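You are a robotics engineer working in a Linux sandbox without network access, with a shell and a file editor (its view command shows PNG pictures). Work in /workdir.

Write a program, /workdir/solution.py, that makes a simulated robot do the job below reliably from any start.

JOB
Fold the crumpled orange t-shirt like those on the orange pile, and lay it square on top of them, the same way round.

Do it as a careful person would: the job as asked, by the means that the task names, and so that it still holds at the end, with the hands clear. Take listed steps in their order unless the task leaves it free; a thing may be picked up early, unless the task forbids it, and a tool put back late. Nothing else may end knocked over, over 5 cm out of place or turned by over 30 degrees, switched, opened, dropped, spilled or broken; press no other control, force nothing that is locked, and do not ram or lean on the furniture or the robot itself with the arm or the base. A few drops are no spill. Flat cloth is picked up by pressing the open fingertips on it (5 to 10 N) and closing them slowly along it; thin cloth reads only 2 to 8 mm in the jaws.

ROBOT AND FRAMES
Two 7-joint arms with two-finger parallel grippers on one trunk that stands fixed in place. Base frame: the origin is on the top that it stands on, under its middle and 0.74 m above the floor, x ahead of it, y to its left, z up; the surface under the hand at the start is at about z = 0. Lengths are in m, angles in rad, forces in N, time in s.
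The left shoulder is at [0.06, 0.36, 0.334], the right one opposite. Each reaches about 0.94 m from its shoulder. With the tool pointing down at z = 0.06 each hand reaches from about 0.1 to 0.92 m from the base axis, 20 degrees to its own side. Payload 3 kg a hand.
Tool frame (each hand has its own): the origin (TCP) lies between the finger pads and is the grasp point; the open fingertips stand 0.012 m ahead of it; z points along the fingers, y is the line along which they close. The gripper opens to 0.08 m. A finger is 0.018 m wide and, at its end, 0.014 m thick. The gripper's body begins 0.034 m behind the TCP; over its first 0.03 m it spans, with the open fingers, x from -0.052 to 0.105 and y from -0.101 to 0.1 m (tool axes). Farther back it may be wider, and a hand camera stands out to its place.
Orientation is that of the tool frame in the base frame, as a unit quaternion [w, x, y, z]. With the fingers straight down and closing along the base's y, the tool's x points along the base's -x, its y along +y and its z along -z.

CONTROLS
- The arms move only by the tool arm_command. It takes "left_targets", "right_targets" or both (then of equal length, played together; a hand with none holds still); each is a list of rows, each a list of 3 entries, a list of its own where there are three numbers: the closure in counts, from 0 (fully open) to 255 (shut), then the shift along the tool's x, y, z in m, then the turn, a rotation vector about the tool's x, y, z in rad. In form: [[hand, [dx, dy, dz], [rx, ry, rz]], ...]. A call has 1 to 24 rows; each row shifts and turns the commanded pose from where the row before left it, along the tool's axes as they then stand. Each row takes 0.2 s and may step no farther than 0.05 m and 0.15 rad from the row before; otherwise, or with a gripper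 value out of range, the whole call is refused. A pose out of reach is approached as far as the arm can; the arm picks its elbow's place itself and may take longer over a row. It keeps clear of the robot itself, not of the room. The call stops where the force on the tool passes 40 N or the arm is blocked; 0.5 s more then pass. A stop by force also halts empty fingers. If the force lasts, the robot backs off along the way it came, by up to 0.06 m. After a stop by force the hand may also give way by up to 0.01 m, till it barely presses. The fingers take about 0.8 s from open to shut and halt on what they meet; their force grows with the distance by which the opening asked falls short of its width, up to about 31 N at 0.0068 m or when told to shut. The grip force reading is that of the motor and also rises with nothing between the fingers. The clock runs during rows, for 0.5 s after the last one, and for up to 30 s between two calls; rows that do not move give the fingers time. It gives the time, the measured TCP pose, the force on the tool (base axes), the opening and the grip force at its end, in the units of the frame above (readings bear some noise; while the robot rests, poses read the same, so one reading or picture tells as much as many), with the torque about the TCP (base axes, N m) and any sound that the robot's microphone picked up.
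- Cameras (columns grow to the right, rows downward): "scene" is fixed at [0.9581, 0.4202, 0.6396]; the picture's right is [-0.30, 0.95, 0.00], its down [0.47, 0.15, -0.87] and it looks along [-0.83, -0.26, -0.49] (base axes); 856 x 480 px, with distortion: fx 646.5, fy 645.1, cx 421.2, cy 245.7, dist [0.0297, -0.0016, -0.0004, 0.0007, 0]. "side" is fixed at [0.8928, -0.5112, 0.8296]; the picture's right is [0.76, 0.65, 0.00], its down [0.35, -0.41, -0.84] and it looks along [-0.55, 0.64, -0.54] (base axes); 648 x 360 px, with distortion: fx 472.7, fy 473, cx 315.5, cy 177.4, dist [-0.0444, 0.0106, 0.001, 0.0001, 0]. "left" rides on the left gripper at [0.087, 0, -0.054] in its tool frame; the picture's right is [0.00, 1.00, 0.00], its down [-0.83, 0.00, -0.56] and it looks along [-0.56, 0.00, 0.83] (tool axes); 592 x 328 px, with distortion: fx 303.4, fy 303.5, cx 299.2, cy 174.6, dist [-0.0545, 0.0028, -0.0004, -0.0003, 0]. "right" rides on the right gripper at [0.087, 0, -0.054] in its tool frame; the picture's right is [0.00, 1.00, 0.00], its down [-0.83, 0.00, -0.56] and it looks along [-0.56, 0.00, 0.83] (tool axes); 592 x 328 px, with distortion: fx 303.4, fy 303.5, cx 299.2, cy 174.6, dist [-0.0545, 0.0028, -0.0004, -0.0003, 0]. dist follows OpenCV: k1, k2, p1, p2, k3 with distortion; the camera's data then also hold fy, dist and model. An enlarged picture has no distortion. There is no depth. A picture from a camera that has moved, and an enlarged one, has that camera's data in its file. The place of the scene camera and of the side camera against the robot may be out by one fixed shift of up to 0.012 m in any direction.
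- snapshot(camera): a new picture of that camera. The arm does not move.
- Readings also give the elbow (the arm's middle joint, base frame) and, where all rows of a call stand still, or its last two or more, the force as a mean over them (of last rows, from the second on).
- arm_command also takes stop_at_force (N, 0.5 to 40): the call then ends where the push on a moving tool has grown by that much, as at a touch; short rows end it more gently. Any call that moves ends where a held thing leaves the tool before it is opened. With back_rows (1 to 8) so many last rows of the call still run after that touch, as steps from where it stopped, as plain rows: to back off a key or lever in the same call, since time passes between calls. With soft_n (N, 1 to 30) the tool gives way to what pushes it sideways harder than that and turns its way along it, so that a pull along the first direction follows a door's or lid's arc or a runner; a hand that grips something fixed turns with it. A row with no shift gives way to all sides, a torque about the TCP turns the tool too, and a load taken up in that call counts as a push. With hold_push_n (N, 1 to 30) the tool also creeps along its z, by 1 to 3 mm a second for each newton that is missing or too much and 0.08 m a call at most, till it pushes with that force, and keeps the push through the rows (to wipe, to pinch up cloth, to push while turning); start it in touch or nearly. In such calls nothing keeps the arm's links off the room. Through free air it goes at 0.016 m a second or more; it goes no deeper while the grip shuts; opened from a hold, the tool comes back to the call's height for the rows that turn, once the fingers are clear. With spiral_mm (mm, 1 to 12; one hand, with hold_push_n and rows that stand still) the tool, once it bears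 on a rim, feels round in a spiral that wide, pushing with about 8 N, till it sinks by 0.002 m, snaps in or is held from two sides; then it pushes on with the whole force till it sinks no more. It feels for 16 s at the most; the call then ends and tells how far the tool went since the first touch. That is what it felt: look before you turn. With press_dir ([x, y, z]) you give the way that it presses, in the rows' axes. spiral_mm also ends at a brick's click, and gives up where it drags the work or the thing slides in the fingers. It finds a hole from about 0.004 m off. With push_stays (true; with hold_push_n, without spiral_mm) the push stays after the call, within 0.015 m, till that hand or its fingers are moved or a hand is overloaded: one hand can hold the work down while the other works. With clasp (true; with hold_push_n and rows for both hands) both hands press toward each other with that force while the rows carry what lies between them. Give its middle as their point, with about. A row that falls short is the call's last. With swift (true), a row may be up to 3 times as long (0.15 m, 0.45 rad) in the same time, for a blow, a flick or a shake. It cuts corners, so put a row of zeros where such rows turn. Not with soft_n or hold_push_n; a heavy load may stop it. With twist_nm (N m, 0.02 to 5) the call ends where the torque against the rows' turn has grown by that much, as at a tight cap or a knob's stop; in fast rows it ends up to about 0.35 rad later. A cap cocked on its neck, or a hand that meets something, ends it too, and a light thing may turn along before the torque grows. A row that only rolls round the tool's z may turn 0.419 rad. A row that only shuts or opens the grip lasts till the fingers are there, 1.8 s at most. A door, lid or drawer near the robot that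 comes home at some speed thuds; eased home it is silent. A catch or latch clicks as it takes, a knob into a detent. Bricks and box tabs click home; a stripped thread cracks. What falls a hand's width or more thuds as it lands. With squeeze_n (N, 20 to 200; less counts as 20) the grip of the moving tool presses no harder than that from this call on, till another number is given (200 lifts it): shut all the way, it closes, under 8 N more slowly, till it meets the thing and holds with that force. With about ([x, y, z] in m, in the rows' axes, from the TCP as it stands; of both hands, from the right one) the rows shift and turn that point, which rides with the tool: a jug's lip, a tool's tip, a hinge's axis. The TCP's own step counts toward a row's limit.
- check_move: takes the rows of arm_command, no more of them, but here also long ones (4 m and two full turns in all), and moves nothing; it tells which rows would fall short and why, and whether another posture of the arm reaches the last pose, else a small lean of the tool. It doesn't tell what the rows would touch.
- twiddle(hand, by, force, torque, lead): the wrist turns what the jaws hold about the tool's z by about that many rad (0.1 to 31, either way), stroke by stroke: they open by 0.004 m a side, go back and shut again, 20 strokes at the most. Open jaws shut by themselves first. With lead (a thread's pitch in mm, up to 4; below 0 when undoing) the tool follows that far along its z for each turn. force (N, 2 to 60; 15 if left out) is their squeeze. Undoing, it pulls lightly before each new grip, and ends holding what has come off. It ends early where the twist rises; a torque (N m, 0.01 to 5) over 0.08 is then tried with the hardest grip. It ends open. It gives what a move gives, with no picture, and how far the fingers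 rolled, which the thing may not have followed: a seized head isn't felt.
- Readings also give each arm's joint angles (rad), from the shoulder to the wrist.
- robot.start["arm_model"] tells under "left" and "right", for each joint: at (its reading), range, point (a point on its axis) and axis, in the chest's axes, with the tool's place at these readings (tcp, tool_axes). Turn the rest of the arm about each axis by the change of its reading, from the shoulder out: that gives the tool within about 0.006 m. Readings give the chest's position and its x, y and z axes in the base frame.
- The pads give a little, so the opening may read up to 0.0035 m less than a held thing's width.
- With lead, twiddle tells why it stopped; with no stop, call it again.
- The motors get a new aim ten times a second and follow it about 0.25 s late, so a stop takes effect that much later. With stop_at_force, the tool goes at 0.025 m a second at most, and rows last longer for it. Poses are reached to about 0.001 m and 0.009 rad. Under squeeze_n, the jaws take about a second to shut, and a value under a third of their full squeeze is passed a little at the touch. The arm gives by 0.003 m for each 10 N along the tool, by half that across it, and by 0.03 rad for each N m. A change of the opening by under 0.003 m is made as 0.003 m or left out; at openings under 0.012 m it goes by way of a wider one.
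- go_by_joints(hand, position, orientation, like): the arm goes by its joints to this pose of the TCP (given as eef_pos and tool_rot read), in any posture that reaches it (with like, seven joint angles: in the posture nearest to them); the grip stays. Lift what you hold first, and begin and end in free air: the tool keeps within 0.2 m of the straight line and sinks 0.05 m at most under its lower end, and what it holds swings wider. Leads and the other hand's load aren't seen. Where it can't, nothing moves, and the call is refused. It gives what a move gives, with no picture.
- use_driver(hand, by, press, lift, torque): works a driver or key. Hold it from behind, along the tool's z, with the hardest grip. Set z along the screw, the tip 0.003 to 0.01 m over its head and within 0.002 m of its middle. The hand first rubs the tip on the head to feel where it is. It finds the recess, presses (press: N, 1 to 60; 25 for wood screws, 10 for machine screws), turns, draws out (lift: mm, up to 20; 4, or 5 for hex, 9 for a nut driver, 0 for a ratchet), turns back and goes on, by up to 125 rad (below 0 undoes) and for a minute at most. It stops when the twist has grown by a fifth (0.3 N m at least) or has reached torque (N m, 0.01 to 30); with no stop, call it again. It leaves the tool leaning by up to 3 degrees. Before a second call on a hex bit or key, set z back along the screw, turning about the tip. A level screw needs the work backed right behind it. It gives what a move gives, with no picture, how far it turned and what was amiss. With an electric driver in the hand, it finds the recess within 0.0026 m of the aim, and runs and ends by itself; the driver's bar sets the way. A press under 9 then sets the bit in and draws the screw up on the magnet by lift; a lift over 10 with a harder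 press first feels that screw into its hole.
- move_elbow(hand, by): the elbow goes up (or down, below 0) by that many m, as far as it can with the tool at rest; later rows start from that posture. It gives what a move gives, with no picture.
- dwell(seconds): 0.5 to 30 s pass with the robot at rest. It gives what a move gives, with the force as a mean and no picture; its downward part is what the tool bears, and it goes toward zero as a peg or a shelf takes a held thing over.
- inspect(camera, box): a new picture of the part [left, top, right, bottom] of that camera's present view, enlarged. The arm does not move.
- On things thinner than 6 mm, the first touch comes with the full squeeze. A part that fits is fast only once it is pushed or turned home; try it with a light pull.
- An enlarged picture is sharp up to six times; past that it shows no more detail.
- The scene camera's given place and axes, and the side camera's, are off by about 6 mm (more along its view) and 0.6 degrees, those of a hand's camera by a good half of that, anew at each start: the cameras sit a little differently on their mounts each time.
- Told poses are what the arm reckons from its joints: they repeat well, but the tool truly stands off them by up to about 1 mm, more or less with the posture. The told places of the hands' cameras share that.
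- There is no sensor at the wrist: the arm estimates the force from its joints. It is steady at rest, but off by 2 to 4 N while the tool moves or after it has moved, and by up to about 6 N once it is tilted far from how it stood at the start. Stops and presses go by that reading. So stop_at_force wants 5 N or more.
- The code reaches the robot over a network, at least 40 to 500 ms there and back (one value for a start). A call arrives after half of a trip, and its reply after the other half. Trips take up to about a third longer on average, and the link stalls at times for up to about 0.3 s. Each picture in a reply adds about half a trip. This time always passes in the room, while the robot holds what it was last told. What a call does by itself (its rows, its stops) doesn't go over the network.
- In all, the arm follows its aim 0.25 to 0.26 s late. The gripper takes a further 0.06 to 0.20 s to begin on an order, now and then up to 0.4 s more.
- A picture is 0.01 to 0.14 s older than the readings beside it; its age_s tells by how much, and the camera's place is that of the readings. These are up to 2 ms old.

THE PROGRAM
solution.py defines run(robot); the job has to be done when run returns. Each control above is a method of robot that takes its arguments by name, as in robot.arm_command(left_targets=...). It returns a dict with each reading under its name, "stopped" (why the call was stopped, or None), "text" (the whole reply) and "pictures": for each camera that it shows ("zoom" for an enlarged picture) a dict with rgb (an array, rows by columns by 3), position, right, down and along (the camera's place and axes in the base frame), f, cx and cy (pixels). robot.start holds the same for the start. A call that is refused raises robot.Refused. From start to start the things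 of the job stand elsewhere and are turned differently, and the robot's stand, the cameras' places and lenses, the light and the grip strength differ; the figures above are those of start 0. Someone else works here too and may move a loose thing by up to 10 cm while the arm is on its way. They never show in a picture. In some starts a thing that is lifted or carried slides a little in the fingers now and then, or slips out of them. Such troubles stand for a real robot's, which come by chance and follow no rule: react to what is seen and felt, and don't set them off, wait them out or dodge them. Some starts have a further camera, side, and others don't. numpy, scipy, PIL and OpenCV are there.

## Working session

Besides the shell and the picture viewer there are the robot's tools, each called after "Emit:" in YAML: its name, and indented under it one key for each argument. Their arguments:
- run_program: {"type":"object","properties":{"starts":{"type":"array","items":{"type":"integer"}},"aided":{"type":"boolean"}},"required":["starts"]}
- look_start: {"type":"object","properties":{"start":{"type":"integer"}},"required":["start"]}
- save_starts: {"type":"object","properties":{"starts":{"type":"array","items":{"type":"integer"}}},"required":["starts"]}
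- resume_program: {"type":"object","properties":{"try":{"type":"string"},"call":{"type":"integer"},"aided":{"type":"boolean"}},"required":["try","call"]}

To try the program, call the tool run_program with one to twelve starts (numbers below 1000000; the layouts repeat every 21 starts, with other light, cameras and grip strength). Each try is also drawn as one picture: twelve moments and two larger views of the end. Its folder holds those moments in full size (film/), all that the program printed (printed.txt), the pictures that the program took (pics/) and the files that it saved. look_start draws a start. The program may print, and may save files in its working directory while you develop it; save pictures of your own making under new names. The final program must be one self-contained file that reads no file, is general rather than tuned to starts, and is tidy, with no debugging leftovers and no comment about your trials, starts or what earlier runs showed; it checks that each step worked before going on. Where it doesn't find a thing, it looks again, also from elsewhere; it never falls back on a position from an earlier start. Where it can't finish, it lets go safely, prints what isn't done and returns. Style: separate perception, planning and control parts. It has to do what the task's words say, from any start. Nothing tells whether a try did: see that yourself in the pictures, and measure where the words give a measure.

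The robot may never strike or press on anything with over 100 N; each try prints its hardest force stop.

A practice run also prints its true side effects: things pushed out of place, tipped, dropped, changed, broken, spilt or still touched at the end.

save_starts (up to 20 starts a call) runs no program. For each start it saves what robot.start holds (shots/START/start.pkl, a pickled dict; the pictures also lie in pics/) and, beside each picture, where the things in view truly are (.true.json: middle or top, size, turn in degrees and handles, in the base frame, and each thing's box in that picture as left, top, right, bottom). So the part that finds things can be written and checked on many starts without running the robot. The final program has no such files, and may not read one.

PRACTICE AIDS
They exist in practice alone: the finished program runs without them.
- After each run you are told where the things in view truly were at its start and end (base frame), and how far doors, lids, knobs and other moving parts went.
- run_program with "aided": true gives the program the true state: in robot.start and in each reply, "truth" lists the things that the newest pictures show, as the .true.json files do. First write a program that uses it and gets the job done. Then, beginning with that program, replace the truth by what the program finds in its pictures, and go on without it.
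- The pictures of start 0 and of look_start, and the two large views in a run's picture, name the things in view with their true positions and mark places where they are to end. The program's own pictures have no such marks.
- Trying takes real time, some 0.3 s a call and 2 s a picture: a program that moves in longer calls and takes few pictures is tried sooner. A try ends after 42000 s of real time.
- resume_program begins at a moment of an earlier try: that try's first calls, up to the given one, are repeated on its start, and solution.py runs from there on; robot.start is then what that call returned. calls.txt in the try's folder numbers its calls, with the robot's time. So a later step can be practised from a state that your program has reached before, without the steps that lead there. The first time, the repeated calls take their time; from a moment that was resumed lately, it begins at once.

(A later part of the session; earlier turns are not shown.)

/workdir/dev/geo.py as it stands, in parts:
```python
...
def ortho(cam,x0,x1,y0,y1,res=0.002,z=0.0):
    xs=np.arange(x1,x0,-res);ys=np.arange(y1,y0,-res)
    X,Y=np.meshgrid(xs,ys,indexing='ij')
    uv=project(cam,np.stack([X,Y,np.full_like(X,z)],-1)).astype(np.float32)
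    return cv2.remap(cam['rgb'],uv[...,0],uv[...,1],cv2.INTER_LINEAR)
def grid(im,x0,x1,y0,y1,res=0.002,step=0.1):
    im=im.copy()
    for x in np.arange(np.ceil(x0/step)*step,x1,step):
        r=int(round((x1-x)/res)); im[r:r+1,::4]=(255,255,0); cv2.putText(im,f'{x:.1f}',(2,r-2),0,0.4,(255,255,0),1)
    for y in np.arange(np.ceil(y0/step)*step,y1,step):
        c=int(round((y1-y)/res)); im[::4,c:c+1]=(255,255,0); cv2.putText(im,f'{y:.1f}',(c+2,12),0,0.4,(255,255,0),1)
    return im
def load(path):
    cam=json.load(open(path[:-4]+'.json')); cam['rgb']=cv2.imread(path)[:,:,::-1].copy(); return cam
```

```bash
cd /workdir; cat dev/mock.py
```

```text
"""Rough local stand-in for the robot: kinematic arms, XPBD cloth, simple renderer."""
import numpy as np, cv2, os, pickle, time, json
from scipy.spatial.transform import Rotation as Rot
from cloth import *; import kin, geo
SIDES=('left','right'); HERE=os.path.dirname(os.path.abspath(__file__))
CAM_P=np.array([0.087,0,-0.054]); CAM_R=np.array([[0,1,0],[-0.8266,0,-0.5628],[-0.5628,0,0.8266]])
PILES=[(.32,.53),(.37,.48),(.37,.58),(.37,.38),(.32,.38),(.32,.48),(.37,.38),(.37,.48),(.37,.48),(.37,.38),(.32,.38),(.32,.33),(.37,.43),(.37,.58),(.37,.48),(.37,.38),(.37,.38),(.37,.38),(.37,.38),(.37,.38),(.27,.53)]
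def boxmesh(c,R,H,n=2):
    V=[];T=[];g=np.linspace(-1,1,n+1)
    for ax in range(3):
        for sg in(-1,1):
            o=len(V)
            for a in g:
                for b in g: V.append(np.roll([sg,a,b],ax))
            for i in range(n):
                for j in range(n): k=o+i*(n+1)+j; T+=[[k,k+1,k+n+1],[k+1,k+n+2,k+n+1]]
    return c+(np.array(V)*H)@R.T,np.array(T)
def capmesh(a,b,r):
    d=b-a; L=np.linalg.norm(d); z=d/max(L,1e-9); x=np.cross(z,[0.3,0.5,0.8]); x/=np.linalg.norm(x); y=np.cross(z,x)
    prof=[(-r,0),(-.7*r,.7*r),(0,r),(L/3,r),(2*L/3,r),(L,r),(L+.7*r,.7*r),(L+r,0)]; an=np.arange(10)*np.pi/5
    V=np.concatenate([a+z*h+q*(np.outer(np.cos(an),x)+np.outer(np.sin(an),y)) for h,q in prof])
    return V,np.array([t for i in range(7) for j in range(10) for t in([i*10+j,i*10+(j+1)%10,i*10+10+j],[i*10+(j+1)%10,i*10+10+(j+1)%10,i*10+10+j])])
def heap(seed,c):
    f=f'{HERE}/heaps/{seed}_{c.n}.npy'
    if os.path.exists(f): return np.load(f)
    rs=np.random.RandomState(seed); B=f32([box([0,0,-0.02],np.eye(3),[2,2,0.02],0.0015,0.6)]); k=rs.randint(c.n); p0=c.x[k,:3].copy()
    c.w[k]=0; ph=rs.rand(4)*6.3
    for i in range(520):
        t=i/100; z=min(t*0.45,0.7) if t<2.4 else max(0.06,0.7-(t-2.4)*0.3); a=np.clip(t-2,0,1)*0.05
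        c.tgt[k,:3]=[p0[0]+a*np.sin(3*t+ph[0]),p0[1]+a*np.sin(2.3*t+ph[1]),z+0.003]
        if i==460: c.w[k]=1
        c.step(B)
    x=c.x.copy(); x[:,:2]-=x[:,:2].mean(0); os.makedirs(HERE+'/heaps',exist_ok=True); np.save(f,x); return x
class Robot:
    class Refused(Exception): pass
    def __init__(s,seed,out=None,flat=None,trouble=False,**kw):
        rs=s.rs=np.random.RandomState(seed+1000); s.out=out; s.trouble=trouble; s.frames=[]; s.warn=[]; s.calls=0; s.npic=0
        px,py=PILES[seed%21]; s.pile=np.array([px,py]); s.pile_yaw=np.radians(1); s.table=(px-0.43,px+0.37,py-1.06,py+0.14)
        c=s.c=Cloth(**kw); a=rs.rand()*6.28; ctr=[px+rs.uniform(-.07,.03),py-rs.uniform(.35,.44),0]
        if flat is None: x=heap(seed%40,c)[:,:3]
        else: ctr=[flat[0],flat[1],0]; a=flat[2]; x=(s.c.rest-[0,0.245,0])*([1,1,.0015] if flat[3] else [-1,1,-.0015])+[0,0,.003]
        c.x[:,:3]=Rot.from_euler('z',a).apply(x)+ctr; c.v[:]=0
        s.t=0; s.trip=rs.uniform(.04,.5); s.strength=rs.uniform(15,34); s.cast=rs.uniform(.8,1.1)*rs.uniform(.94,1.06,3); s.H={}
        for k,y in zip(SIDES,(py-0.12,py-0.6)):
            p=np.array([rs.uniform(.45,.6),y,rs.uniform(.27,.37)]); R=np.diag([-1.,1,-1])
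            s.H[k]=dict(cp=p.copy(),cR=R.copy(),p=p.copy(),R=R.copy(),m=p.copy(),mR=R.copy(),q=kin.ik(k,p,R)[0],w=0.08,cw=0.08,held=None,F=np.zeros(3),bias=rs.randn(3),
                        ep=rs.randn(3)*0.002,eR=Rot.from_rotvec(rs.randn(3)*0.0035).as_matrix(),ap=p.copy(),aR=R.copy())
        s.tex=s.texture(); s.start=s.reply(); s.start['pictures']={k:s.picture(k) for k in SIDES}; s.cpu=time.process_time()
    def texture(s):
        D=s.c.D; u,v=np.meshgrid(np.arange(-400,400)/1000,np.arange(0,600)/1000); tex=[]
        n=cv2.GaussianBlur(np.random.RandomState(0).randn(*u.shape),(0,0),1.5)*0.15+1
        for sd in(1,-1):
            im=np.ones(u.shape+(3,))*[186,94,38]*n[...,None]; dep=D['front'] if sd>0 else D['back']
            e=np.hypot(u/(D['neck'][0]+.015),(v-D['neck'][1])/(dep+.015)); im[(e<1)&(e>.9)]*=.8; im[np.abs(v-.016)<.002]*=.85
            if sd>0:
                r=np.hypot(u,v-D['print_y']); im[r<.058]=(205,205,190); im[r<.043]=(50,88,90); im[r<.019]=(205,205,190); im[r<.007]=(50,88,90)
            tex.append(im)
        return f32(tex)
    def render(s,cam,W,Ht):
        c=s.c; ms=[(c.x[:,:3],c.T,None)]
        for k,h in s.H.items():
            p,R=h['p'],h['R']
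            for i,(a,b,r) in enumerate(kin.capsules(k,h['q'])[:9]): ms.append(capmesh(a,b,r)+((200,200,200),))
            ms.append(boxmesh(p+R@[0,0,-.066],R,[.03,.1,.032],4)+((200,200,200),))
            for sg in(-1,1): ms+=[boxmesh(p+R@[0,sg*(h['w']/2+.007),.001],R,[.009,.007,.011])+((50,48,46),),boxmesh(p+R@[0,sg*(h['w']/2+.016),-.02],R,[.01,.008,.018])+((160,163,160),)]
            if np.linalg.norm(cam['position']-p-R@CAM_P)>.02: ms.append(boxmesh(p+R@CAM_P,R,[.016]*3)+((30,30,30),))
        for a,b,r in kin.POLE: ms.append(capmesh(a,b,r)+((55,55,65),))
        PR=Rot.from_euler('z',s.pile_yaw).as_matrix(); ms.append(boxmesh(np.r_[s.pile,.0205],PR,[.122,.1075,.0205],6)+((186,94,38),))
        V=np.concatenate([m[0] for m in ms]); o=np.cumsum([0]+[len(m[0]) for m in ms]); T=i32(np.concatenate([m[1]+k for m,k in zip(ms,o)])); part=np.concatenate([[i]*len(m[1]) for i,m in enumerate(ms)])
        uv=geo.project(cam,V); z=(V-cam['position'])@cam['along']; iz=np.where((z>.012)&(uv[:,0]>-9e3),1/np.maximum(z,1e-3),-1)
        out=np.zeros((Ht*W,4),np.float32); ids=np.full(Ht*W,-1,np.int32); raster(v4(np.c_[uv,iz]),T,len(T),W,Ht,out,ids,0)
        U,Vv=np.meshgrid(np.arange(W),np.arange(Ht)); x=(U.ravel()-cam['cx'])/cam['f']; y=(Vv.ravel()-cam['cy'])/cam['f']
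        if 'dist' in cam:
            k=1
            for _ in range(4): k=1+cam['dist'][0]*(x*x+y*y)/k**2
            x,y=x/k,y/k
        ray=np.outer(x,cam['right'])+np.outer(y,cam['down'])+cam['along']; d=np.where(ray[:,2]<-1e-3,-cam['position'][2]/np.minimum(ray[:,2],-1e-3),1e3); G=cam['position']+ray*d[:,None]
        tb=s.table; on=(G[:,0]>tb[0])&(G[:,0]<tb[1])&(G[:,1]>tb[2])&(G[:,1]<tb[3]); im=np.where(on[:,None],[155.,157,148],[52.,88,54]); depth=np.where(on,d,3.)
        m=(ids>=0)&(out[:,2]*depth>.999); t=T[ids[m]]; b=np.c_[1-out[m,0]-out[m,1],out[m,:2]]; pt=part[ids[m]]; depth[m]=1/out[m,2]
        N=np.cross(V[t[:,1]]-V[t[:,0]],V[t[:,2]]-V[t[:,0]]); N/=np.linalg.norm(N,axis=1,keepdims=True)+1e-12; N*=-np.sign((N*ray[m]).sum(1))[:,None]
        col=np.array([q[2] or (0,0,0) for q in ms],float)[pt]; cl=pt==0; r=(c.rest[t[cl]]*b[cl][...,None]).sum(1)
        col[cl]=s.tex[(c.side[ids[m][cl]]<0)*1,np.clip(r[:,1]*1000,0,599).astype(int),np.clip(r[:,0]*1000+400,0,799).astype(int)]
        pl=(pt==len(ms)-1)&(N[:,2]>.9); r=((V[t[pl]]*b[pl][...,None]).sum(1)-np.r_[s.pile,0])@PR
        col[pl]=s.tex[0,np.clip((c.D['neck'][1]-.122+.01-r[:,0])*1000,0,599).astype(int),(r[:,1]*1000+400).astype(int)]
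        im[m]=col*(.62+.38*N@[.25,.15,.956])[:,None]; im=f32(im.reshape(Ht,W,3)); depth=f32(depth.reshape(Ht,W))
        ao=np.clip((depth-cv2.GaussianBlur(np.minimum(depth,3),(0,0),4))/.03,0,1)*(depth<2.9); im*=(1-.35*ao)[...,None]
        return im
    def picture(s,k,box_=None):
        h=s.H[k]; mk=lambda p,R:dict(position=h['p']+h['R']@p,**dict(zip(('right','down','along'),R@h['R'].T)))
        lens=dict(f=303.4,fy=303.4,cx=299.2,cy=174.6,dist=np.array([-.0545,0,0,0,0]),model='radial')
        if box_ is not None:
            l,t,r,b=box_; z=min(592/(r-l),328/(b-t))*.97; lens=dict(f=303.4*z,cx=296-((l+r)/2-299.2)*z,cy=164-((t+b)/2-174.6)*z)
        im=s.render({**mk(CAM_P+h['ep'],CAM_R@h['eR']),**lens},592,328); im=cv2.GaussianBlur(im,(0,0),.9)*s.cast+s.rs.randn(328,592,1)*2
        pic={**mk(CAM_P,CAM_R),**lens,'rgb':np.clip(im,0,255).astype(np.uint8),'age_s':.03}; return pic
    def overview(s):
        p=np.array([1.35,-0.35,1.05]); a=np.array([.35,0,.17])-p; a/=np.linalg.norm(a); r=np.cross(a,[0,0,1]); r/=np.linalg.norm(r)
        im=np.clip(s.render(dict(position=p,right=r,down=np.cross(a,r),along=a,f=330,cx=140,cy=115),280,230),0,255).astype(np.uint8)
        cv2.putText(im,'%d %.0fs'%(s.calls,s.t),(2,12),0,.45,(255,255,0),1); return im
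    def reply(s,stopped=None):
        d=dict(stopped=stopped,text='',clock=round(s.t,1),pictures={}); c=s.c
        for k,h in s.H.items():
            q=Rot.from_matrix(h['R']).as_quat(); d[k+'_eef_pos']=list(map(float,h['p'].round(4))); d[k+'_tool_rot']=list(map(float,q[[3,0,1,2]].round(3)))
            d[k+'_wrist_force']=d[k+'_mean force']=list(map(float,(h['F']+h['bias']+s.rs.randn(3)*.8).round(1))); d[k+'_width']=round(h['w'],4); d[k+'_gripper_force']=s.strength if h['cw']<h['w']+1e-4<.02 else 0.1
            d[k+'_joint angles']=list(h['q'].round(3))
        P=lambda k:list(map(float,c.x[c.marks[k],:3].round(3)))
        d['truth']=[dict(name='orange t-shirt',own_corners=[P('hem-'),P('hem+'),P('tip+'),P('tip-')],neck=list(map(float,((c.x[c.marks['neck+']]+c.x[c.marks['neck-']])[:3]/2).round(3))))]
        s.cpu=time.process_time(); return d
    def note(s,m): s.warn.append('call %d t=%.1f: %s'%(s.calls,s.t,m))
    def tick(s,push=()):
        c=s.c; tb=s.table; B=[box([(tb[0]+tb[1])/2,(tb[2]+tb[3])/2,-.02],np.eye(3),[(tb[1]-tb[0])/2,(tb[3]-tb[2])/2,.02],.0015,c.mu_table),
           box(np.r_[s.pile,.0205],Rot.from_euler('z',s.pile_yaw).as_matrix(),[.114,.1,.0125],.009,.6),box([0,0,.3],np.eye(3),[0.005,0.005,.3],.045,.3)]
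        B+=[box([.05,y,.2],np.eye(3),[.015,.005,.2],.07,.3) for y in(-.36,.36)]; active=False
        for k,h in s.H.items():
            p0=h['p'].copy()
            for a,b in(('m','ap'),('p','m')): h[a]=h[a]+(h[b]-h[a])*.085
            for a,b in(('mR','aR'),('R','mR')):
                w=kin.logR(h[a].T@h[b])
                if w@w>1e-10: h[a]=h[a]@Rot.from_rotvec(w*.085).as_matrix()
            p,R=h['p'],h['R']; low=p[2]+.012*R[2,2]-.009*abs(R[2,0])-(h['w']/2+.012)*abs(R[2,1]); fl=s.floor(p); h['press']=0
            if low<fl: p[2]+=fl-low; h['press']=(p[2]-h['ap'][2])*3300
            if h['cw']<h['w']-1e-5 and h['held'] is None and h['w']>.012:
                L=(c.x[:,:3]-p)@R; i=np.flatnonzero((abs(L[:,0])<.0105)&(abs(L[:,1])<h['w']/2+.011)&(L[:,2]>-.03)&(L[:,2]<.0145)&(c.w>0)); L=L[i]; E=L.copy()
                if len(i):
                    mid,half=(L[:,1].max()+L[:,1].min())/2,np.ptp(L[:,1])/2; E[:,1]=.002*(L[:,1]-mid)/max(half,.005); E[:,2]=np.maximum(-.03,np.minimum(L[:,2],.0095)-.85*np.maximum(0,half-.008-abs(L[:,1]-mid)))
                h['held']=[i,L,E,h['w']]; c.w[i]=0; h['stop']=min(.012,.0012+.00022*len(i)) if len(i) else 0
            if h['held'] is not None and h['cw']>h['w']+.002: s.drop(h); h['held']=None
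            h['w']+=np.clip(max(h['cw'],h.get('stop',0) if h['held'] is not None else 0)-h['w'],-.001,.001)
            if h['held'] is not None and len(h['held'][0]):
                i,L,E,w0=h['held']; f=np.clip((w0-h['w'])/(w0-h['stop']),0,1); c.tgt[i,:3]=p+(L+(E-L)*f)@R.T; active=True; h['F']=h['F']*.8+.2*c.f[i,:3].sum(0)
                if f>=1 and np.linalg.norm(h['F'])>s.strength*.9 and not h['press']: s.note(k+' torn out'); s.drop(h)
                elif s.trouble and p[2]>.15 and s.rs.rand()<.00012: s.note(k+' slipped'); s.drop(h)
            else: h['F']=np.zeros(3)
            mv=(p-p0)/10; near=np.linalg.norm(c.x[:,:3]-p,axis=1).min()<.13; active|=near
            if near: B+=[box(p0+R@[0,0,-.066],R,[.02,.09,.022],.011,.3,mv),box(p0+R@[0,0,-.18],R,[.01,.01,.06],.04,.3,mv),box(p0+R@[.07,0,-.06],R,[.025,.005,.005],.011,.3,mv)]+[box(p0+R@[0,sg*(h['w']/2+.009),-.016],R,[.004,.002,.017],.005,.3,mv) for sg in(-1,1)]
        c.calm=0 if active or np.percentile(np.abs(c.v[:,:3]).max(1),99)>.01 else c.calm+1
        if c.calm<20: c.step(f32(B)); s.busy=getattr(s,'busy',0)+.01
        s.t+=.01
    def drop(s,h): i=h['held'][0]; s.c.w[i]=1; h['held'][0]=i[:0]; h['stop']=0
    def floor(s,p):
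        tb=s.table
        if not(tb[0]<p[0]<tb[1] and tb[2]<p[1]<tb[3]): return -1
        return .041 if (abs(p[:2]-s.pile)<[.122,.1075]).all() else .0005
    def wait(s,t):
        for _ in range(int(round(t*100))): s.tick()
    def begin(s): s.calls+=1; s.wait(min(30,time.process_time()-s.cpu)+s.trip/2)
    def end(s,stopped=None):
        s.wait(s.trip/2)
        if s.out: s.frames.append(s.overview())
        return s.reply(stopped)
    def arm_command(s,left_targets=None,right_targets=None,swift=False,stop_at_force=None,hold_push_n=None,squeeze_n=None,push_stays=None):
        rows={k:r for k,r in zip(SIDES,(left_targets,right_targets)) if r is not None}; n=len(next(iter(rows.values()))); lim=3 if swift else 1
        json.dumps(rows)
        for r in rows.values():
            if len(r)!=n or not 1<=n<=24 or any(not 0<=g<=255 or np.linalg.norm(d)>.05*lim or np.linalg.norm(w)>(max(.419,.15*lim) if abs(w[0])+abs(w[1])<1e-9 else .15*lim) for g,d,w in r) or swift and hold_push_n: raise s.Refused('bad rows')
        s.begin(); stopped=None; F0={k:s.H[k]['F'].copy() for k in rows}
        for i in range(n):
            old={};T=.2
            for k,r in rows.items():
                h=s.H[k]; g,d,w=r[i]; old[k]=(h['ap'].copy(),h['aR'].copy()); h['cp']=h['cp']+h['cR']@d; h['cR']=h['cR']@Rot.from_rotvec(w).as_matrix()
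                q,e,er=kin.ik(k,h['cp'],h['cR'],h['q'],25); T=max(T,np.abs(q-h['q']).max()/2.2); h['q']=q; h['goal']=kin.fk(k,q)[:2] if e>.003 or er>.02 else (h['cp'].copy(),h['cR'].copy())
                if e>.006 or er>.05: s.note('%s short by %.3f m %.2f rad at %s q=%s'%(k,e,er,h['cp'].round(2),q.round(1)))
                cw=.08*(1-g/255)
                if abs(cw-h['cw'])>1e-4 and np.abs(np.r_[d,w]).max()<1e-6: T=max(T,abs(cw-h['w'])/.1+.2)
                h['cw']=cw
                if stop_at_force: T=max(T,np.linalg.norm(d)/.025)
            g=kin.clearance(s.H['left']['q'],s.H['right']['q'])
            if g[0]<.005: s.note('clearance %.3f %s %s L%s R%s'%(g[0],g[1],g[2],s.H['left']['cp'].round(2),s.H['right']['cp'].round(2)))
            m=int(round(T*100))
            for j in range(1,m+1):
                for k in rows:
                    h=s.H[k]; p,R=old[k]
                    if hold_push_n and h.get('press',0)<hold_push_n: dz=h['cR'][:,2]*(.00016 if not h.get('press') else .00005); p+=dz; h['cp']=h['cp']+dz; h['goal']=(h['goal'][0]+dz,h['goal'][1])
                    h['ap']=p+(h['goal'][0]-p)*j/m; h['aR']=R@Rot.from_rotvec(kin.logR(R.T@h['goal'][1])*j/m).as_matrix()
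                s.tick()
                if stop_at_force and any(np.linalg.norm(s.H[k]['F']-F0[k])+s.H[k]['press']>stop_at_force for k in rows): stopped='touch'
                if any(s.H[k]['press']>40 for k in rows): stopped='force'; s.note('pressed 40 N')
                if stopped: break
            if stopped:
                for k in rows: h=s.H[k]; h['cp']=h['p'].copy(); h['cR']=h['R'].copy(); h['ap']=h['p'].copy(); h['aR']=h['R'].copy()
                break
        s.wait(.5); return s.end(stopped)
    def dwell(s,seconds): s.begin(); s.wait(seconds); return s.end()
    def shot(s,name,k,box_=None):
        s.begin(); pic=s.picture(k,box_); s.wait(s.trip); s.npic+=1
        if s.out: cv2.imwrite(f'{s.out}/pics/{s.calls:03d}_{name}.png',pic['rgb'][:,:,::-1]); json.dump({a:np.asarray(b).tolist() for a,b in pic.items() if a!='rgb'},open(f'{s.out}/pics/{s.calls:03d}_{name}.json','w'))
        r=s.reply(); r['pictures']={name:pic}; return r
    def snapshot(s,camera): return s.shot(camera,camera if camera in SIDES else 'left')
    def inspect(s,camera,box): return s.shot('zoom',camera,box)
    def verdict(s):
        c=s.c; P=(c.x[:,:2]-s.pile)@Rot.from_euler('z',s.pile_yaw).as_matrix()[:2,:2]; lo,hi=P.min(0),P.max(0); edge=np.r_[lo+[.122,.1075],hi-[.122,.1075]]
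        neck=(P[c.marks['neck+']]+P[c.marks['neck-']])/2; k=np.argmin(np.linalg.norm(c.rest-[0,c.D['print_y']+.08,1],axis=1)); top=c.x[np.linalg.norm(P-P[k],axis=1)<.012,2].max()-c.x[k,2]
        return dict(ok=bool(np.abs(edge).max()<.025 and np.abs(hi-lo-[.244,.215]).max()<.025 and top<.003 and abs(neck[1])<.025 and neck[0]<-.08),edges=(edge*1000).round().astype(int).tolist(),neck=(neck*1000).round().astype(int).tolist(),top=round(float(top),3),zmax=round(float(c.x[:,2].max()),3))
    def film(s,name='film',cols=7,first=0,most=35):
        F=s.frames[first:]; F=[F[int(i)] for i in np.linspace(0,len(F)-1,min(most,len(F)))]; F+=[F[0]*0]*(-len(F)%cols)
        cv2.imwrite(f'{s.out}/{name}.png',np.vstack([np.hstack(F[i:i+cols]) for i in range(0,len(F),cols)])[:,:,::-1])
```

```bash
cd /workdir; ls runs/005_start16/pics runs/005_start9/pics runs/005_start2/pics; ls runs/005_start16 runs/005_start16/film; cat runs/005_start16/log.txt | cut -c1-400; cat runs/005_start16/calls.txt | cut -c1-200 | head -50
```

```text
runs/005_start16/pics:
000_left.json
000_left.png
000_right.json
000_right.png
000_scene.json
000_scene.png
000_side.json
000_side.png
002_left.json
002_left.png
003_right.json
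003_right.png
008_left.json
008_left.png
011_left.json
011_left.png
017_right.json
017_right.png
018_side.json
018_side.png
020_right.json
020_right.png
029_side.json
029_side.png
030_scene.json
030_scene.png
034_left.json
034_left.png
035_right.json
035_right.png
044_side.json
044_side.png
045_scene.json
045_scene.png
049_left.json
049_left.png
050_right.json
050_right.png
058_side.json
058_side.png
059_scene.json
059_scene.png
063_left.json
063_left.png
064_right.json
064_right.png
065_zoom.json
065_zoom.png
066_zoom.json
066_zoom.png

runs/005_start2/pics:
000_left.json
000_left.png
000_right.json
000_right.png
000_scene.json
000_scene.png
000_side.json
000_side.png
002_left.json
002_left.png
003_right.json
003_right.png
007_left.json
007_left.png
010_left.json
010_left.png
016_right.json
016_right.png
017_side.json
017_side.png
019_right.json
019_right.png
028_side.json
028_side.png
029_scene.json
029_scene.png
033_left.json
033_left.png
034_right.json
034_right.png
043_side.json
043_side.png
044_scene.json
044_scene.png
048_left.json
048_left.png
049_right.json
049_right.png
058_side.json
058_side.png
059_scene.json
059_scene.png
063_left.json
063_left.png
064_right.json
064_right.png
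065_zoom.json
065_zoom.png
066_zoom.json
066_zoom.png

runs/005_start9/pics:
000_left.json
000_left.png
000_right.json
000_right.png
000_scene.json
000_scene.png
000_side.json
000_side.png
002_left.json
002_left.png
003_right.json
003_right.png
007_left.json
007_left.png
010_left.json
010_left.png
016_right.json
016_right.png
017_side.json
017_side.png
019_right.json
019_right.png
028_side.json
028_side.png
029_scene.json
029_scene.png
033_left.json
033_left.png
034_right.json
034_right.png
042_side.json
042_side.png
043_scene.json
043_scene.png
047_left.json
047_left.png
048_right.json
048_right.png
056_side.json
056_side.png
057_scene.json
057_scene.png
061_left.json
061_left.png
062_right.json
062_right.png
063_zoom.json
063_zoom.png
064_zoom.json
064_zoom.png
runs/005_start16:
calls.txt
film
film.png
log.txt
pics
printed.txt
solution.py

runs/005_start16/film:
00_0s.png
01_15s.png
02_22s.png
03_33s.png
04_46s.png
05_52s.png
06_60s.png
07_70s.png
08_80s.png
09_97s.png
10_97s.png
11_106s.png
variant 1
pile [0.35013719 0.38449994] heap [0.33166871 0.0136719 ]
pinched t=7.9 real=201 l: p=[0.4203, 0.4205, 0.4994] F=[0.0, -1.6, 1.7] w=0.0799 r: p=[0.3232, -0.0852, 0.0149] F=[-0.1, 0.3, 6.4] w=0.0088 None 
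      {'top_z': 0.081, 'own_corners': [[0.299, 0.067, 0.002], [0.329, -0.002, 0.001], [0.32, -0.089, 0.008], [0.267, -0.01, 0.011]], 'lies_open': 0.17, 'neck': [0.319, -0.101, 0.007]}
hung t=12.3 real=399 l: p=[0.4197, 0.2543, 0.4205] F=[-0.4, -1.1, 1.8] w=0.0799 r: p=[0.3816, -0.093, 0.6778] F=[0.4, 0.1, 0.4] w=0.0088 None 
      {'top_z': 0.702, 'own_corners': [[0.323, -0.05, 0.243], [0.352, -0.119, 0.322], [0.379, -0.097, 0.672], [0.361, -0.098, 0.455]], 'lies_open': 0.08, 'neck': [0.378, -0.109, 0.67]}
low 0.222
trailed t=15.4 real=539 l: p=[0.4197, 0.254, 0.4206] F=[-0.3, -1.3, 2.0] w=0.0799 r: p=[0.4194, -0.3669, 0.2589] F=[0.4, 0.6, 1.3] w=0.0088 None 
      {'top_z': 0.284, 'own_corners': [[0.367, -0.072, 0.002], [0.401, -0.227, 0.002], [0.416, -0.371, 0.252], [0.399, -0.354, 0.034]], 'lies_open': 0.22, 'neck': [0.416, -0.383, 0.251]}
tip [ 0.37135135 -0.07421622] [ 0.33111523 -0.94359033]
pinched t=21.6 real=813 l: p=[0.3793, -0.095, 0.0147] F=[-0.5, 0.1, 7.7] w=0.0045 r: p=[0.4195, -0.3664, 0.2586] F=[-0.1, 0.5, 1.2] w=0.0088 None 
      {'top_z': 0.284, 'own_corners': [[0.373, -0.075, 0.014], [0.4, -0.229, 0.002], [0.417, -0.37, 0.252], [0.395, -0.36, 0.035]], 'lies_open': 0.2, 'neck': [0.416, -0.382, 0.251]}
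hung t=26.8 real=965 l: p=[0.3788, -0.0388, 0.6788] F=[0.5, 0.6, -0.4] w=0.0045 r: p=[0.4204, -0.3851, 0.4204] F=[1.1, -0.9, 0.9] w=0.0796 None 
      {'top_z': 0.687, 'own_corners': [[0.38, -0.019, 0.679], [0.311, -0.036, 0.403], [0.401, -0.141, 0.163], [0.365, -0.024, 0.312]], 'lies_open': 0.09, 'neck': [0.415, -0.137, 0.227]}
low 0.084
trailed t=30.5 real=1068 l: p=[0.4199, 0.2336, 0.3962] F=[-0.9, 0.3, 1.9] w=0.0045 r: p=[0.4204, -0.3852, 0.4204] F=[1.1, -0.1, 0.2] w=0.0796 None 
      {'top_z': 0.405, 'own_corners': [[0.421, 0.254, 0.396], [0.354, 0.246, 0.119], [0.435, 0.012, 0.003], [0.418, 0.246, 0.031]], 'lies_open': 0.16, 'neck': [0.432, 0.056, 0.018]}
tip [0.43333333 0.01952381] [0.06359599 0.99797573]
pinched t=36.7 real=1239 l: p=[0.4206, 0.2338, 0.396] F=[-1.1, 0.1, 1.4] w=0.0045 r: p=[0.4359, 0.0411, 0.0138] F=[-0.3, -0.4, 7.5] w=0.0047 None 
      {'top_z': 0.405, 'own_corners': [[0.422, 0.254, 0.396], [0.354, 0.255, 0.121], [0.434, 0.014, 0.003], [0.416, 0.242, 0.03]], 'lies_open': 0.15, 'neck': [0.437, 0.058, 0.027]}
raised t=40.1 real=1309 l: p=[0.4996, 0.1643, 0.5594] F=[1.0, -2.6, 2.1] w=0.0043 r: p=[0.4985, -0.2922, 0.5581] F=[0.6, -1.4, 0.5] w=0.0047 None 
      {'top_z': 0.576, 'own_corners': [[0.501, 0.185, 0.559], [0.524, -0.009, 0.316], [0.498, -0.32, 0.548], [0.501, 0.044, 0.204]], 'lies_open': 0.2, 'neck': [0.49, -0.207, 0.325]}
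stretched t=43.7 real=1378 l: p=[0.4992, 0.225, 0.5586] F=[-0.6, -3.4, 1.3] w=0.0043 r: p=[0.4994, -0.3561, 0.5594] F=[0.3, 2.9, 0.4] w=0.0047 stopped in row 2 (right hand): the force on the tool changed by as much as was asked; the commanded pose now lies on the row's line, as far along as the tool got 
      {'top_z': 0.572, 'own_corners': [[0.501, 0.245, 0.559], [0.521, -0.015, 0.387], [0.499, -0.384, 0.549], [0.489, 0.04, 0.248]], 'lies_open': 0.12, 'neck': [0.485, -0.213, 0.352]}
shaken t=45.9 real=1419 l: p=[0.5002, 0.2185, 0.5615] F=[-0.5, -4.5, 0.7] w=0.0043 r: p=[0.5007, -0.3489, 0.56] F=[-0.4, 2.3, 0.7] w=0.0047 None 
      {'top_z': 0.574, 'own_corners': [[0.502, 0.239, 0.562], [0.521, -0.014, 0.378], [0.5, -0.376, 0.55], [0.495, 0.045, 0.241]], 'lies_open': 0.12, 'neck': [0.486, -0.213, 0.345]}
laid t=51.8 real=1535 l: p=[0.2699, 0.216, 0.0404] F=[-0.5, -0.1, 2.3] w=0.0799 r: p=[0.2684, -0.3476, 0.0407] F=[2.2, 0.5, 4.9] w=0.0796 None 
      {'top_z': 0.028, 'own_corners': [[0.266, 0.18, 0.005], [0.427, -0.034, 0.012], [0.269, -0.384, 0.005], [0.536, 0.046, 0.004]], 'lies_open': 0.61, 'neck': [0.469, -0.226, 0.002]}
looked t=54.2 real=1560 l: p=[0.4206, 0.1379, 0.5997] F=[0.1, -2.4, 2.4] w=0.0799 r: p=[0.4202, -0.2678, 0.5997] F=[1.7, 0.4, 3.4] w=0.0796 None 
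      {'top_z': 0.028, 'own_corners': [[0.266, 0.18, 0.005], [0.427, -0.034, 0.012], [0.265, -0.385, 0.005], [0.536, 0.046, 0.004]], 'lies_open': 0.61, 'neck': [0.469, -0.226, 0.002]}
pinched t=62.5 real=1582 l: p=[0.5151, 0.0328, 0.0843] F=[-0.7, -1.3, 3.6] w=0.0 r: p=[0.2976, -0.3425, 0.1776] F=[0.6, -0.2, 1.8] w=0.0 None 
      {'top_z': 0.028, 'own_corners': [[0.266, 0.18, 0.005], [0.427, -0.034, 0.012], [0.265, -0.385, 0.005], [0.536, 0.046, 0.004]], 'lies_open': 0.61, 'neck': [0.469, -0.226, 0.002]}
raised t=65.1 real=1588 l: p=[0.5002, 0.1634, 0.5611] F=[-0.3, -3.1, 1.4] w=0.0 r: p=[0.4995, -0.2969, 0.5592] F=[0.2, 0.0, 0.4] w=0.0 None 
      {'top_z': 0.028, 'own_corners': [[0.266, 0.18, 0.005], [0.427, -0.034, 0.012], [0.265, -0.385, 0.005], [0.536, 0.046, 0.004]], 'lies_open': 0.61, 'neck': [0.469, -0.226, 0.002]}
stretched t=70.2 real=1600 l: p=[0.4995, 0.2741, 0.559] F=[0.6, -2.8, 2.0] w=0.0 r: p=[0.4997, -0.4061, 0.5604] F=[0.2, -0.4, 0.7] w=0.0 None 
      {'top_z': 0.028, 'own_corners': [[0.266, 0.18, 0.005], [0.427, -0.034, 0.012], [0.265, -0.385, 0.005], [0.536, 0.046, 0.004]], 'lies_open': 0.61, 'neck': [0.469, -0.226, 0.002]}
shaken t=72.3 real=1606 l: p=[0.5003, 0.2677, 0.5607] F=[-0.7, -0.2, 1.8] w=0.0 r: p=[0.5001, -0.3971, 0.5601] F=[0.7, -0.4, 1.4] w=0.0 None 
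      {'top_z': 0.028, 'own_corners': [[0.266, 0.18, 0.005], [0.427, -0.034, 0.012], [0.265, -0.385, 0.005], [0.536, 0.046, 0.004]], 'lies_open': 0.61, 'neck': [0.469, -0.226, 0.002]}
laid t=77.5 real=1625 l: p=[0.2699, 0.2667, 0.0399] F=[-1.7, -2.5, 4.6] w=0.0799 r: p=[0.2703, -0.3992, 0.04] F=[1.8, 0.4, 4.0] w=0.0799 None 
      {'top_z': 0.028, 'own_corners': [[0.266, 0.18, 0.005], [0.427, -0.034, 0.012], [0.265, -0.385, 0.005], [0.536, 0.046, 0.004]], 'lies_open': 0.61, 'neck': [0.469, -0.226, 0.002]}
looked t=79.7 real=1636 l: p=[0.4211, 0.138, 0.6004] F=[-0.1, -1.8, 2.3] w=0.0799 r: p=[0.4224, -0.2662, 0.5998] F=[1.0, -1.5, 4.1] w=0.0799 None 
      {'top_z': 0.028, 'own_corners': [[0.266, 0.18, 0.005], [0.427, -0.034, 0.012], [0.265, -0.385, 0.005], [0.536, 0.046, 0.004]], 'lies_open': 0.61, 'neck': [0.469, -0.226, 0.002]}
pinched t=90.3 real=1817 l: p=[0.2457, 0.1625, 0.0178] F=[-1.9, -0.5, 7.2] w=0.004 r: p=[0.4054, -0.0167, 0.0164] F=[-0.7, -1.2, 7.1] w=0.0076 None 
      {'top_z': 0.046, 'own_corners': [[0.261, 0.179, 0.001], [0.421, -0.03, 0.045], [0.271, -0.367, 0.007], [0.496, 0.052, 0.005]], 'lies_open': 0.54, 'neck': [0.485, -0.205, 0.002]}
raised t=93.3 real=1936 l: p=[0.4988, 0.0411, 0.5588] F=[-1.3, -15.4, 3.2] w=0.0045 r: p=[0.4975, -0.1747, 0.559] F=[1.5, 14.8, 0.0] w=0.0077 None 
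      {'top_z': 0.581, 'own_corners': [[0.499, 0.017, 0.542], [0.507, -0.153, 0.581], [0.586, -0.186, 0.18], [0.476, -0.145, 0.441]], 'lies_open': 0.12, 'neck': [0.492, -0.141, 0.368]}
stretched t=94.5 real=1996 l: p=[0.498, 0.0399, 0.5583] F=[1.1, -12.9, 3.4] w=0.0047 r: p=[0.4973, -0.1746, 0.5593] F=[1.9, 10.6, 1.2] w=0.0079 stopped in row 1 (left hand): the force on the tool changed by as much as was asked; the commanded pose now lies on the row's line, as far along as the tool got 
      {'top_z': 0.579, 'own_corners': [[0.498, 0.017, 0.541], [0.512, -0.155, 0.579], [0.557, -0.186, 0.174], [0.474, -0.146, 0.441]], 'lies_open': 0.11, 'neck': [0.483, -0.143, 0.369]}
shaken t=96.8 real=2100 l: p=[0.5025, 0.037, 0.5595] F=[-1.3, -6.2, 1.7] w=0.0043 r: p=[0.5008, -0.1672, 0.5599] F=[0.5, 4.4, 0.4] w=0.0077 None 
      {'top_z': 0.58, 'own_corners': [[0.503, 0.014, 0.542], [0.516, -0.149, 0.58], [0.553, -0.17, 0.172], [0.48, -0.141, 0.439]], 'lies_open': 0.1, 'neck': [0.489, -0.136, 0.369]}
laid t=101.9 real=2258 l: p=[0.1995, 0.0409, 0.0407] F=[0.4, -1.8, 2.9] w=0.0797 r: p=[0.201, -0.1659, 0.0437] F=[-3.7, -0.8, 23.8] w=0.0774 None 
      {'top_z': 0.058, 'own_corners': [[0.208, 0.039, 0.029], [0.214, -0.154, 0.058], [0.531, -0.215, 0.008], [0.274, -0.122, 0.014]], 'lies_open': 0.33, 'neck': [0.361, -0.117, 0.011]}
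looked t=105.0 real=2305 l: p=[0.4196, 0.1357, 0.5994] F=[-0.5, -1.4, 2.0] w=0.0797 r: p=[0.4321, -0.2633, 0.5912] F=[1.4, -1.0, 3.2] w=0.0799 None 
      {'top_z': 0.063, 'own_corners': [[0.208, 0.038, 0.03], [0.193, -0.161, 0.062], [0.531, -0.215, 0.008], [0.273, -0.122, 0.015]], 'lies_open': 0.33, 'neck': [0.361, -0.117, 0.011]}
1 1.4 s arm_command
2 1.6 s snapshot
3 1.9 s snapshot
4 4.2 s arm_command
5 7.9 s arm_command
6 12.3 s arm_command
7 12.5 s snapshot
8 15.4 s arm_command
9 15.6 s snapshot
10 17.7 s arm_command
11 21.6 s arm_command
12 26.8 s arm_command
13 26.9 s snapshot
14 27.2 s snapshot
15 30.5 s arm_command
16 30.6 s snapshot
17 32.8 s arm_command
18 36.7 s arm_command
19 40.1 s arm_command
20 43.7 s arm_command
21 45.9 s arm_command
22 46.0 s snapshot
23 46.3 s snapshot
24 51.8 s arm_command
25 54.2 s arm_command
26 54.3 s snapshot
27 54.6 s snapshot
28 60.0 s arm_command
29 62.5 s arm_command
30 65.1 s arm_command
31 70.2 s arm_command
32 72.3 s arm_command
33 72.5 s snapshot
34 72.7 s snapshot
35 77.5 s arm_command
36 79.7 s arm_command
37 79.9 s snapshot
38 80.1 s snapshot
39 83.8 s arm_command
40 90.3 s arm_command
41 93.3 s arm_command
42 94.5 s arm_command
43 96.8 s arm_command
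44 96.9 s snapshot
45 97.2 s snapshot
46 101.9 s arm_command
47 105.0 s arm_command
48 105.2 s snapshot
49 105.4 s snapshot
50 105.6 s inspect
```

```bash
cd /workdir; cat > dev/t.py <<'E'
import sys; sys.path.insert(0,'dev')
from geo import *
ims=[]
for f in ['runs/005_start16/pics/034_left.png','runs/005_start9/pics/047_left.png','runs/005_start2/pics/063_left.png']:
    c=load(f); ims.append(grid(ortho(c,0.1,0.8,-0.5,0.35,0.00125,0.003),0.1,0.8,-0.5,0.35,0.00125))
cv2.imwrite('pics/o.png',np.hstack(ims)[:,:,::-1])
E
python3 dev/t.py
```

```text
(no output)
```

View /workdir/pics/o.png

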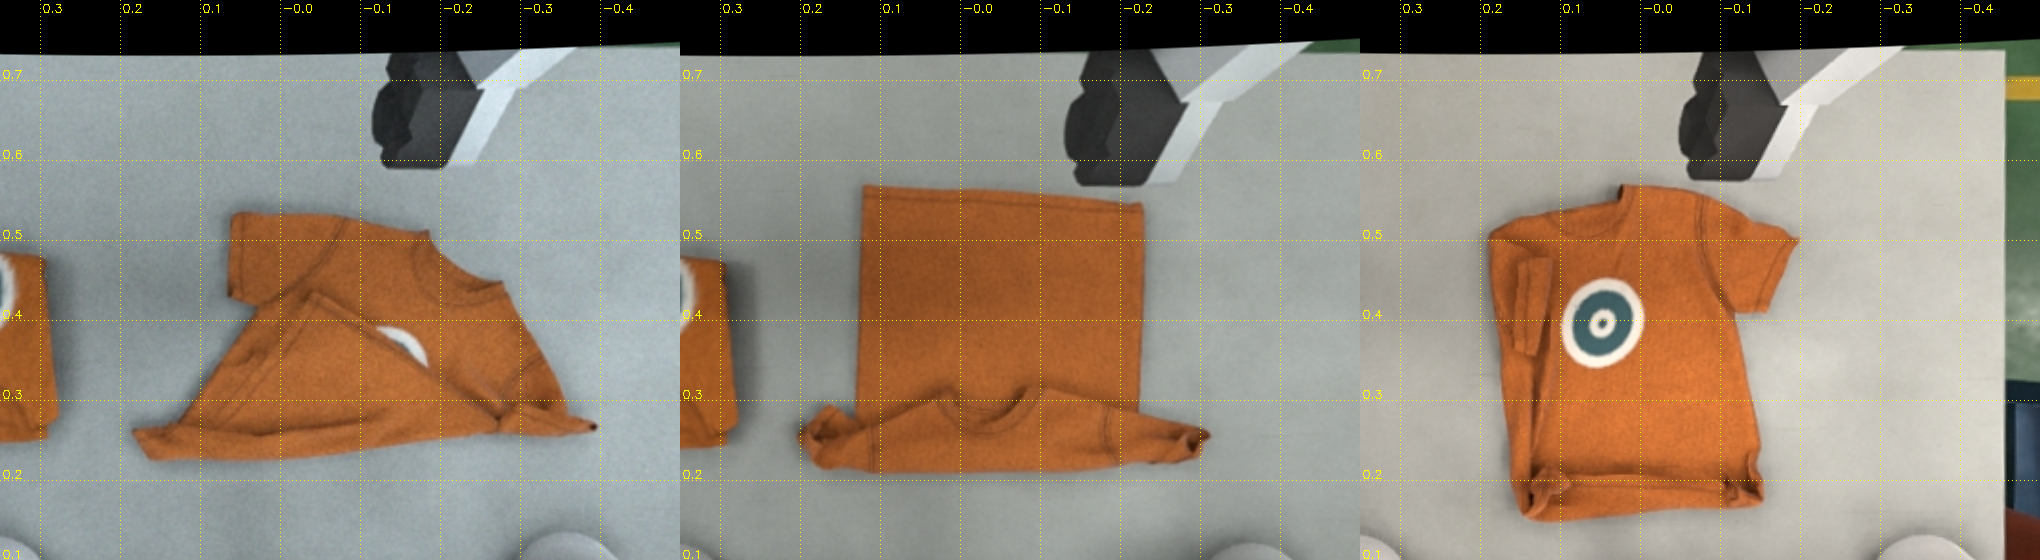

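```bash
cd /workdir; cat > dev/t.py <<'E'
import sys; sys.path.insert(0,'dev')
from geo import *
ims=[]
for f,y0 in [('runs/005_start16/pics/034_left.png',-0.42),('runs/005_start9/pics/047_left.png',-0.36),('runs/005_start2/pics/065_zoom.png',-0.3)]:
    c=load(f); ims.append(grid(ortho(c,0.12,0.62,y0,y0+0.62,0.001,0.003),0.12,0.62,y0,y0+0.62,0.001,0.05)[:500,:620])
cv2.imwrite('pics/o.png',np.hstack(ims)[:,:,::-1])
E
python3 dev/t.py; grep -A1 looked runs/005_start9/log.txt | cut -c1-260; grep -A1 looked runs/005_start2/log.txt | cut -c1-260; cat shots/0/pics/*left*.true.json | head -c 2500
```

```text
looked t=62.2 real=1740 l: p=[0.4207, 0.1332, 0.6003] F=[-1.3, -0.6, -1.5] w=0.0801 r: p=[0.4232, -0.2648, 0.5979] F=[0.5, -0.7, -1.0] w=0.0795 None 
      {'top_z': 0.046, 'own_corners': [[0.281, 0.141, 0.002], [0.45, -0.045, 0.019], [0.341, -0.38, 0.008], [0.476, -0.044, 0.002]], 'lies_open': 0.46, 'neck': [0.364, -0.299, 0.002]}
--
looked t=88.7 real=2302 l: p=[0.4216, 0.1338, 0.5987] F=[-2.0, -0.1, 0.2] w=0.0801 r: p=[0.4207, -0.2694, 0.5999] F=[0.6, -0.8, -1.2] w=0.0795 None 
      {'top_z': 0.045, 'own_corners': [[0.575, 0.123, 0.005], [0.553, -0.22, 0.006], [0.275, -0.296, 0.004], [0.28, 0.184, 0.044]], 'lies_open': 0.71, 'neck': [0.312, -0.038, 0.006]}
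--
looked t=115.7 real=2691 l: p=[0.4205, 0.1322, 0.6012] F=[-2.4, -1.2, 0.0] w=0.0795 r: p=[0.4195, -0.2677, 0.6001] F=[0.9, -0.8, 1.2] w=0.0798 None 
      {'top_z': 0.055, 'own_corners': [[0.18, 0.097, 0.004], [0.463, 0.156, 0.021], [0.327, 0.15, 0.007], [0.572, 0.095, 0.037]], 'lies_open': 0.24, 'neck': [0.444, 0.039, 0.002]}
looked t=56.3 real=2034 l: p=[0.421, 0.1998, 0.5998] F=[0.9, 0.2, 0.4] w=0.08 r: p=[0.4182, -0.2013, 0.6003] F=[-0.4, 1.1, 0.4] w=0.08 None 
      {'top_z': 0.048, 'own_corners': [[0.237, 0.262, 0.01], [0.46, 0.083, 0.01], [0.278, -0.26, 0.005], [0.448, -0.025, 0.001]], 'lies_open': 0.46, 'neck': [0.268, -0.238, 0.002]}
--
looked t=88.7 real=2804 l: p=[0.4203, 0.2006, 0.5992] F=[-0.1, -0.3, 1.0] w=0.08 r: p=[0.4227, -0.1991, 0.5997] F=[-0.5, -0.6, -0.8] w=0.08 None 
      {'top_z': 0.053, 'own_corners': [[0.521, 0.159, 0.002], [0.485, -0.147, 0.008], [0.268, -0.139, 0.032], [0.292, 0.119, 0.023]], 'lies_open': 0.47, 'neck': [0.288, -0.096, 0.012]}
--
looked t=118.9 real=3215 l: p=[0.4229, 0.1989, 0.5983] F=[-0.1, 0.6, 1.1] w=0.0798 r: p=[0.4212, -0.201, 0.5976] F=[-1.5, 1.1, -0.5] w=0.08 None 
      {'top_z': 0.059, 'own_corners': [[0.224, 0.116, 0.026], [0.201, -0.111, 0.029], [0.503, -0.187, 0.008], [0.475, 0.146, 0.021]], 'lies_open': 0.69, 'neck': [0.545, 0.064, 0.002]}
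{"time_s": 0.0, "things": [{"name": "orange t-shirt", "centre": [0.316, 0.18, 0.032], "corners": [[0.242, 0.271, 0.014], [0.29, 0.049, 0.006], [0.408, 0.134, 0.002], [0.383, 0.262, 0.033]], "top_z": 0.086, "own_corners": [[0.282, 0.232, 0.002], [0.313, 0.163, 0.001], [0.282, 0.073, 0.007], [0.243, 0.159, 0.013]], "lies_open": 0.19, "neck": [0.279, 0.064, 0.004], "box": [-5, -7, 115, 31]}, {"name": "folded orange t-shirt", "centre": [0.319, 0.528, 0.031], "size": [0.215, 0.244, 0.021], "yaw": 91.0, "tilt": 0, "foot_top_z": [0.021, 0.041], "box": [256, -10, 433, 48]}, {"name": "folded orange t-shirt", "centre": [0.321, 0.536, 0.01], "size": [0.215, 0.244, 0.021], "yaw": 89.0, "tilt": 0, "foot_top_z": [-0.002, 0.022], "box": [316, 41, 412, 50]}]}
```

View /workdir/pics/o.png

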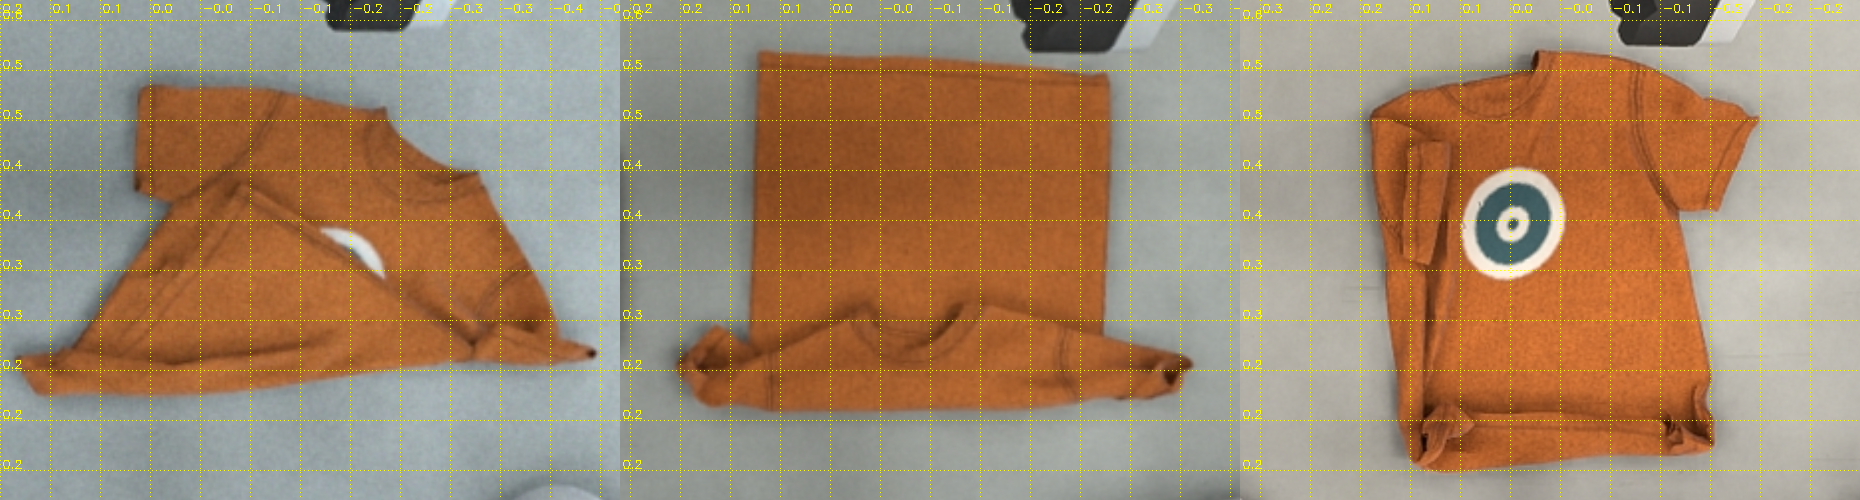

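```bash
cd /workdir; cat > dev/t.py <<'E'
import sys; sys.path.insert(0,'dev')
from geo import *
import glob
fs=['runs/005_start16/pics/008_left.png','runs/005_start16/pics/017_right.png','runs/005_start16/pics/020_right.png','runs/005_start2/pics/010_left.png','runs/005_start2/pics/016_right.png','runs/005_start9/pics/016_right.png','runs/005_start9/pics/010_left.png','runs/005_start9/pics/063_zoom.png','runs/005_start16/pics/065_zoom.png']
ims=[cv2.resize(cv2.imread(f),(666,369),interpolation=cv2.INTER_CUBIC) for f in fs]
cv2.imwrite('pics/o.png',np.vstack([np.hstack(ims[i:i+3]) for i in (0,3,6)]))
E
python3 dev/t.py
```

```text
(no output)
```

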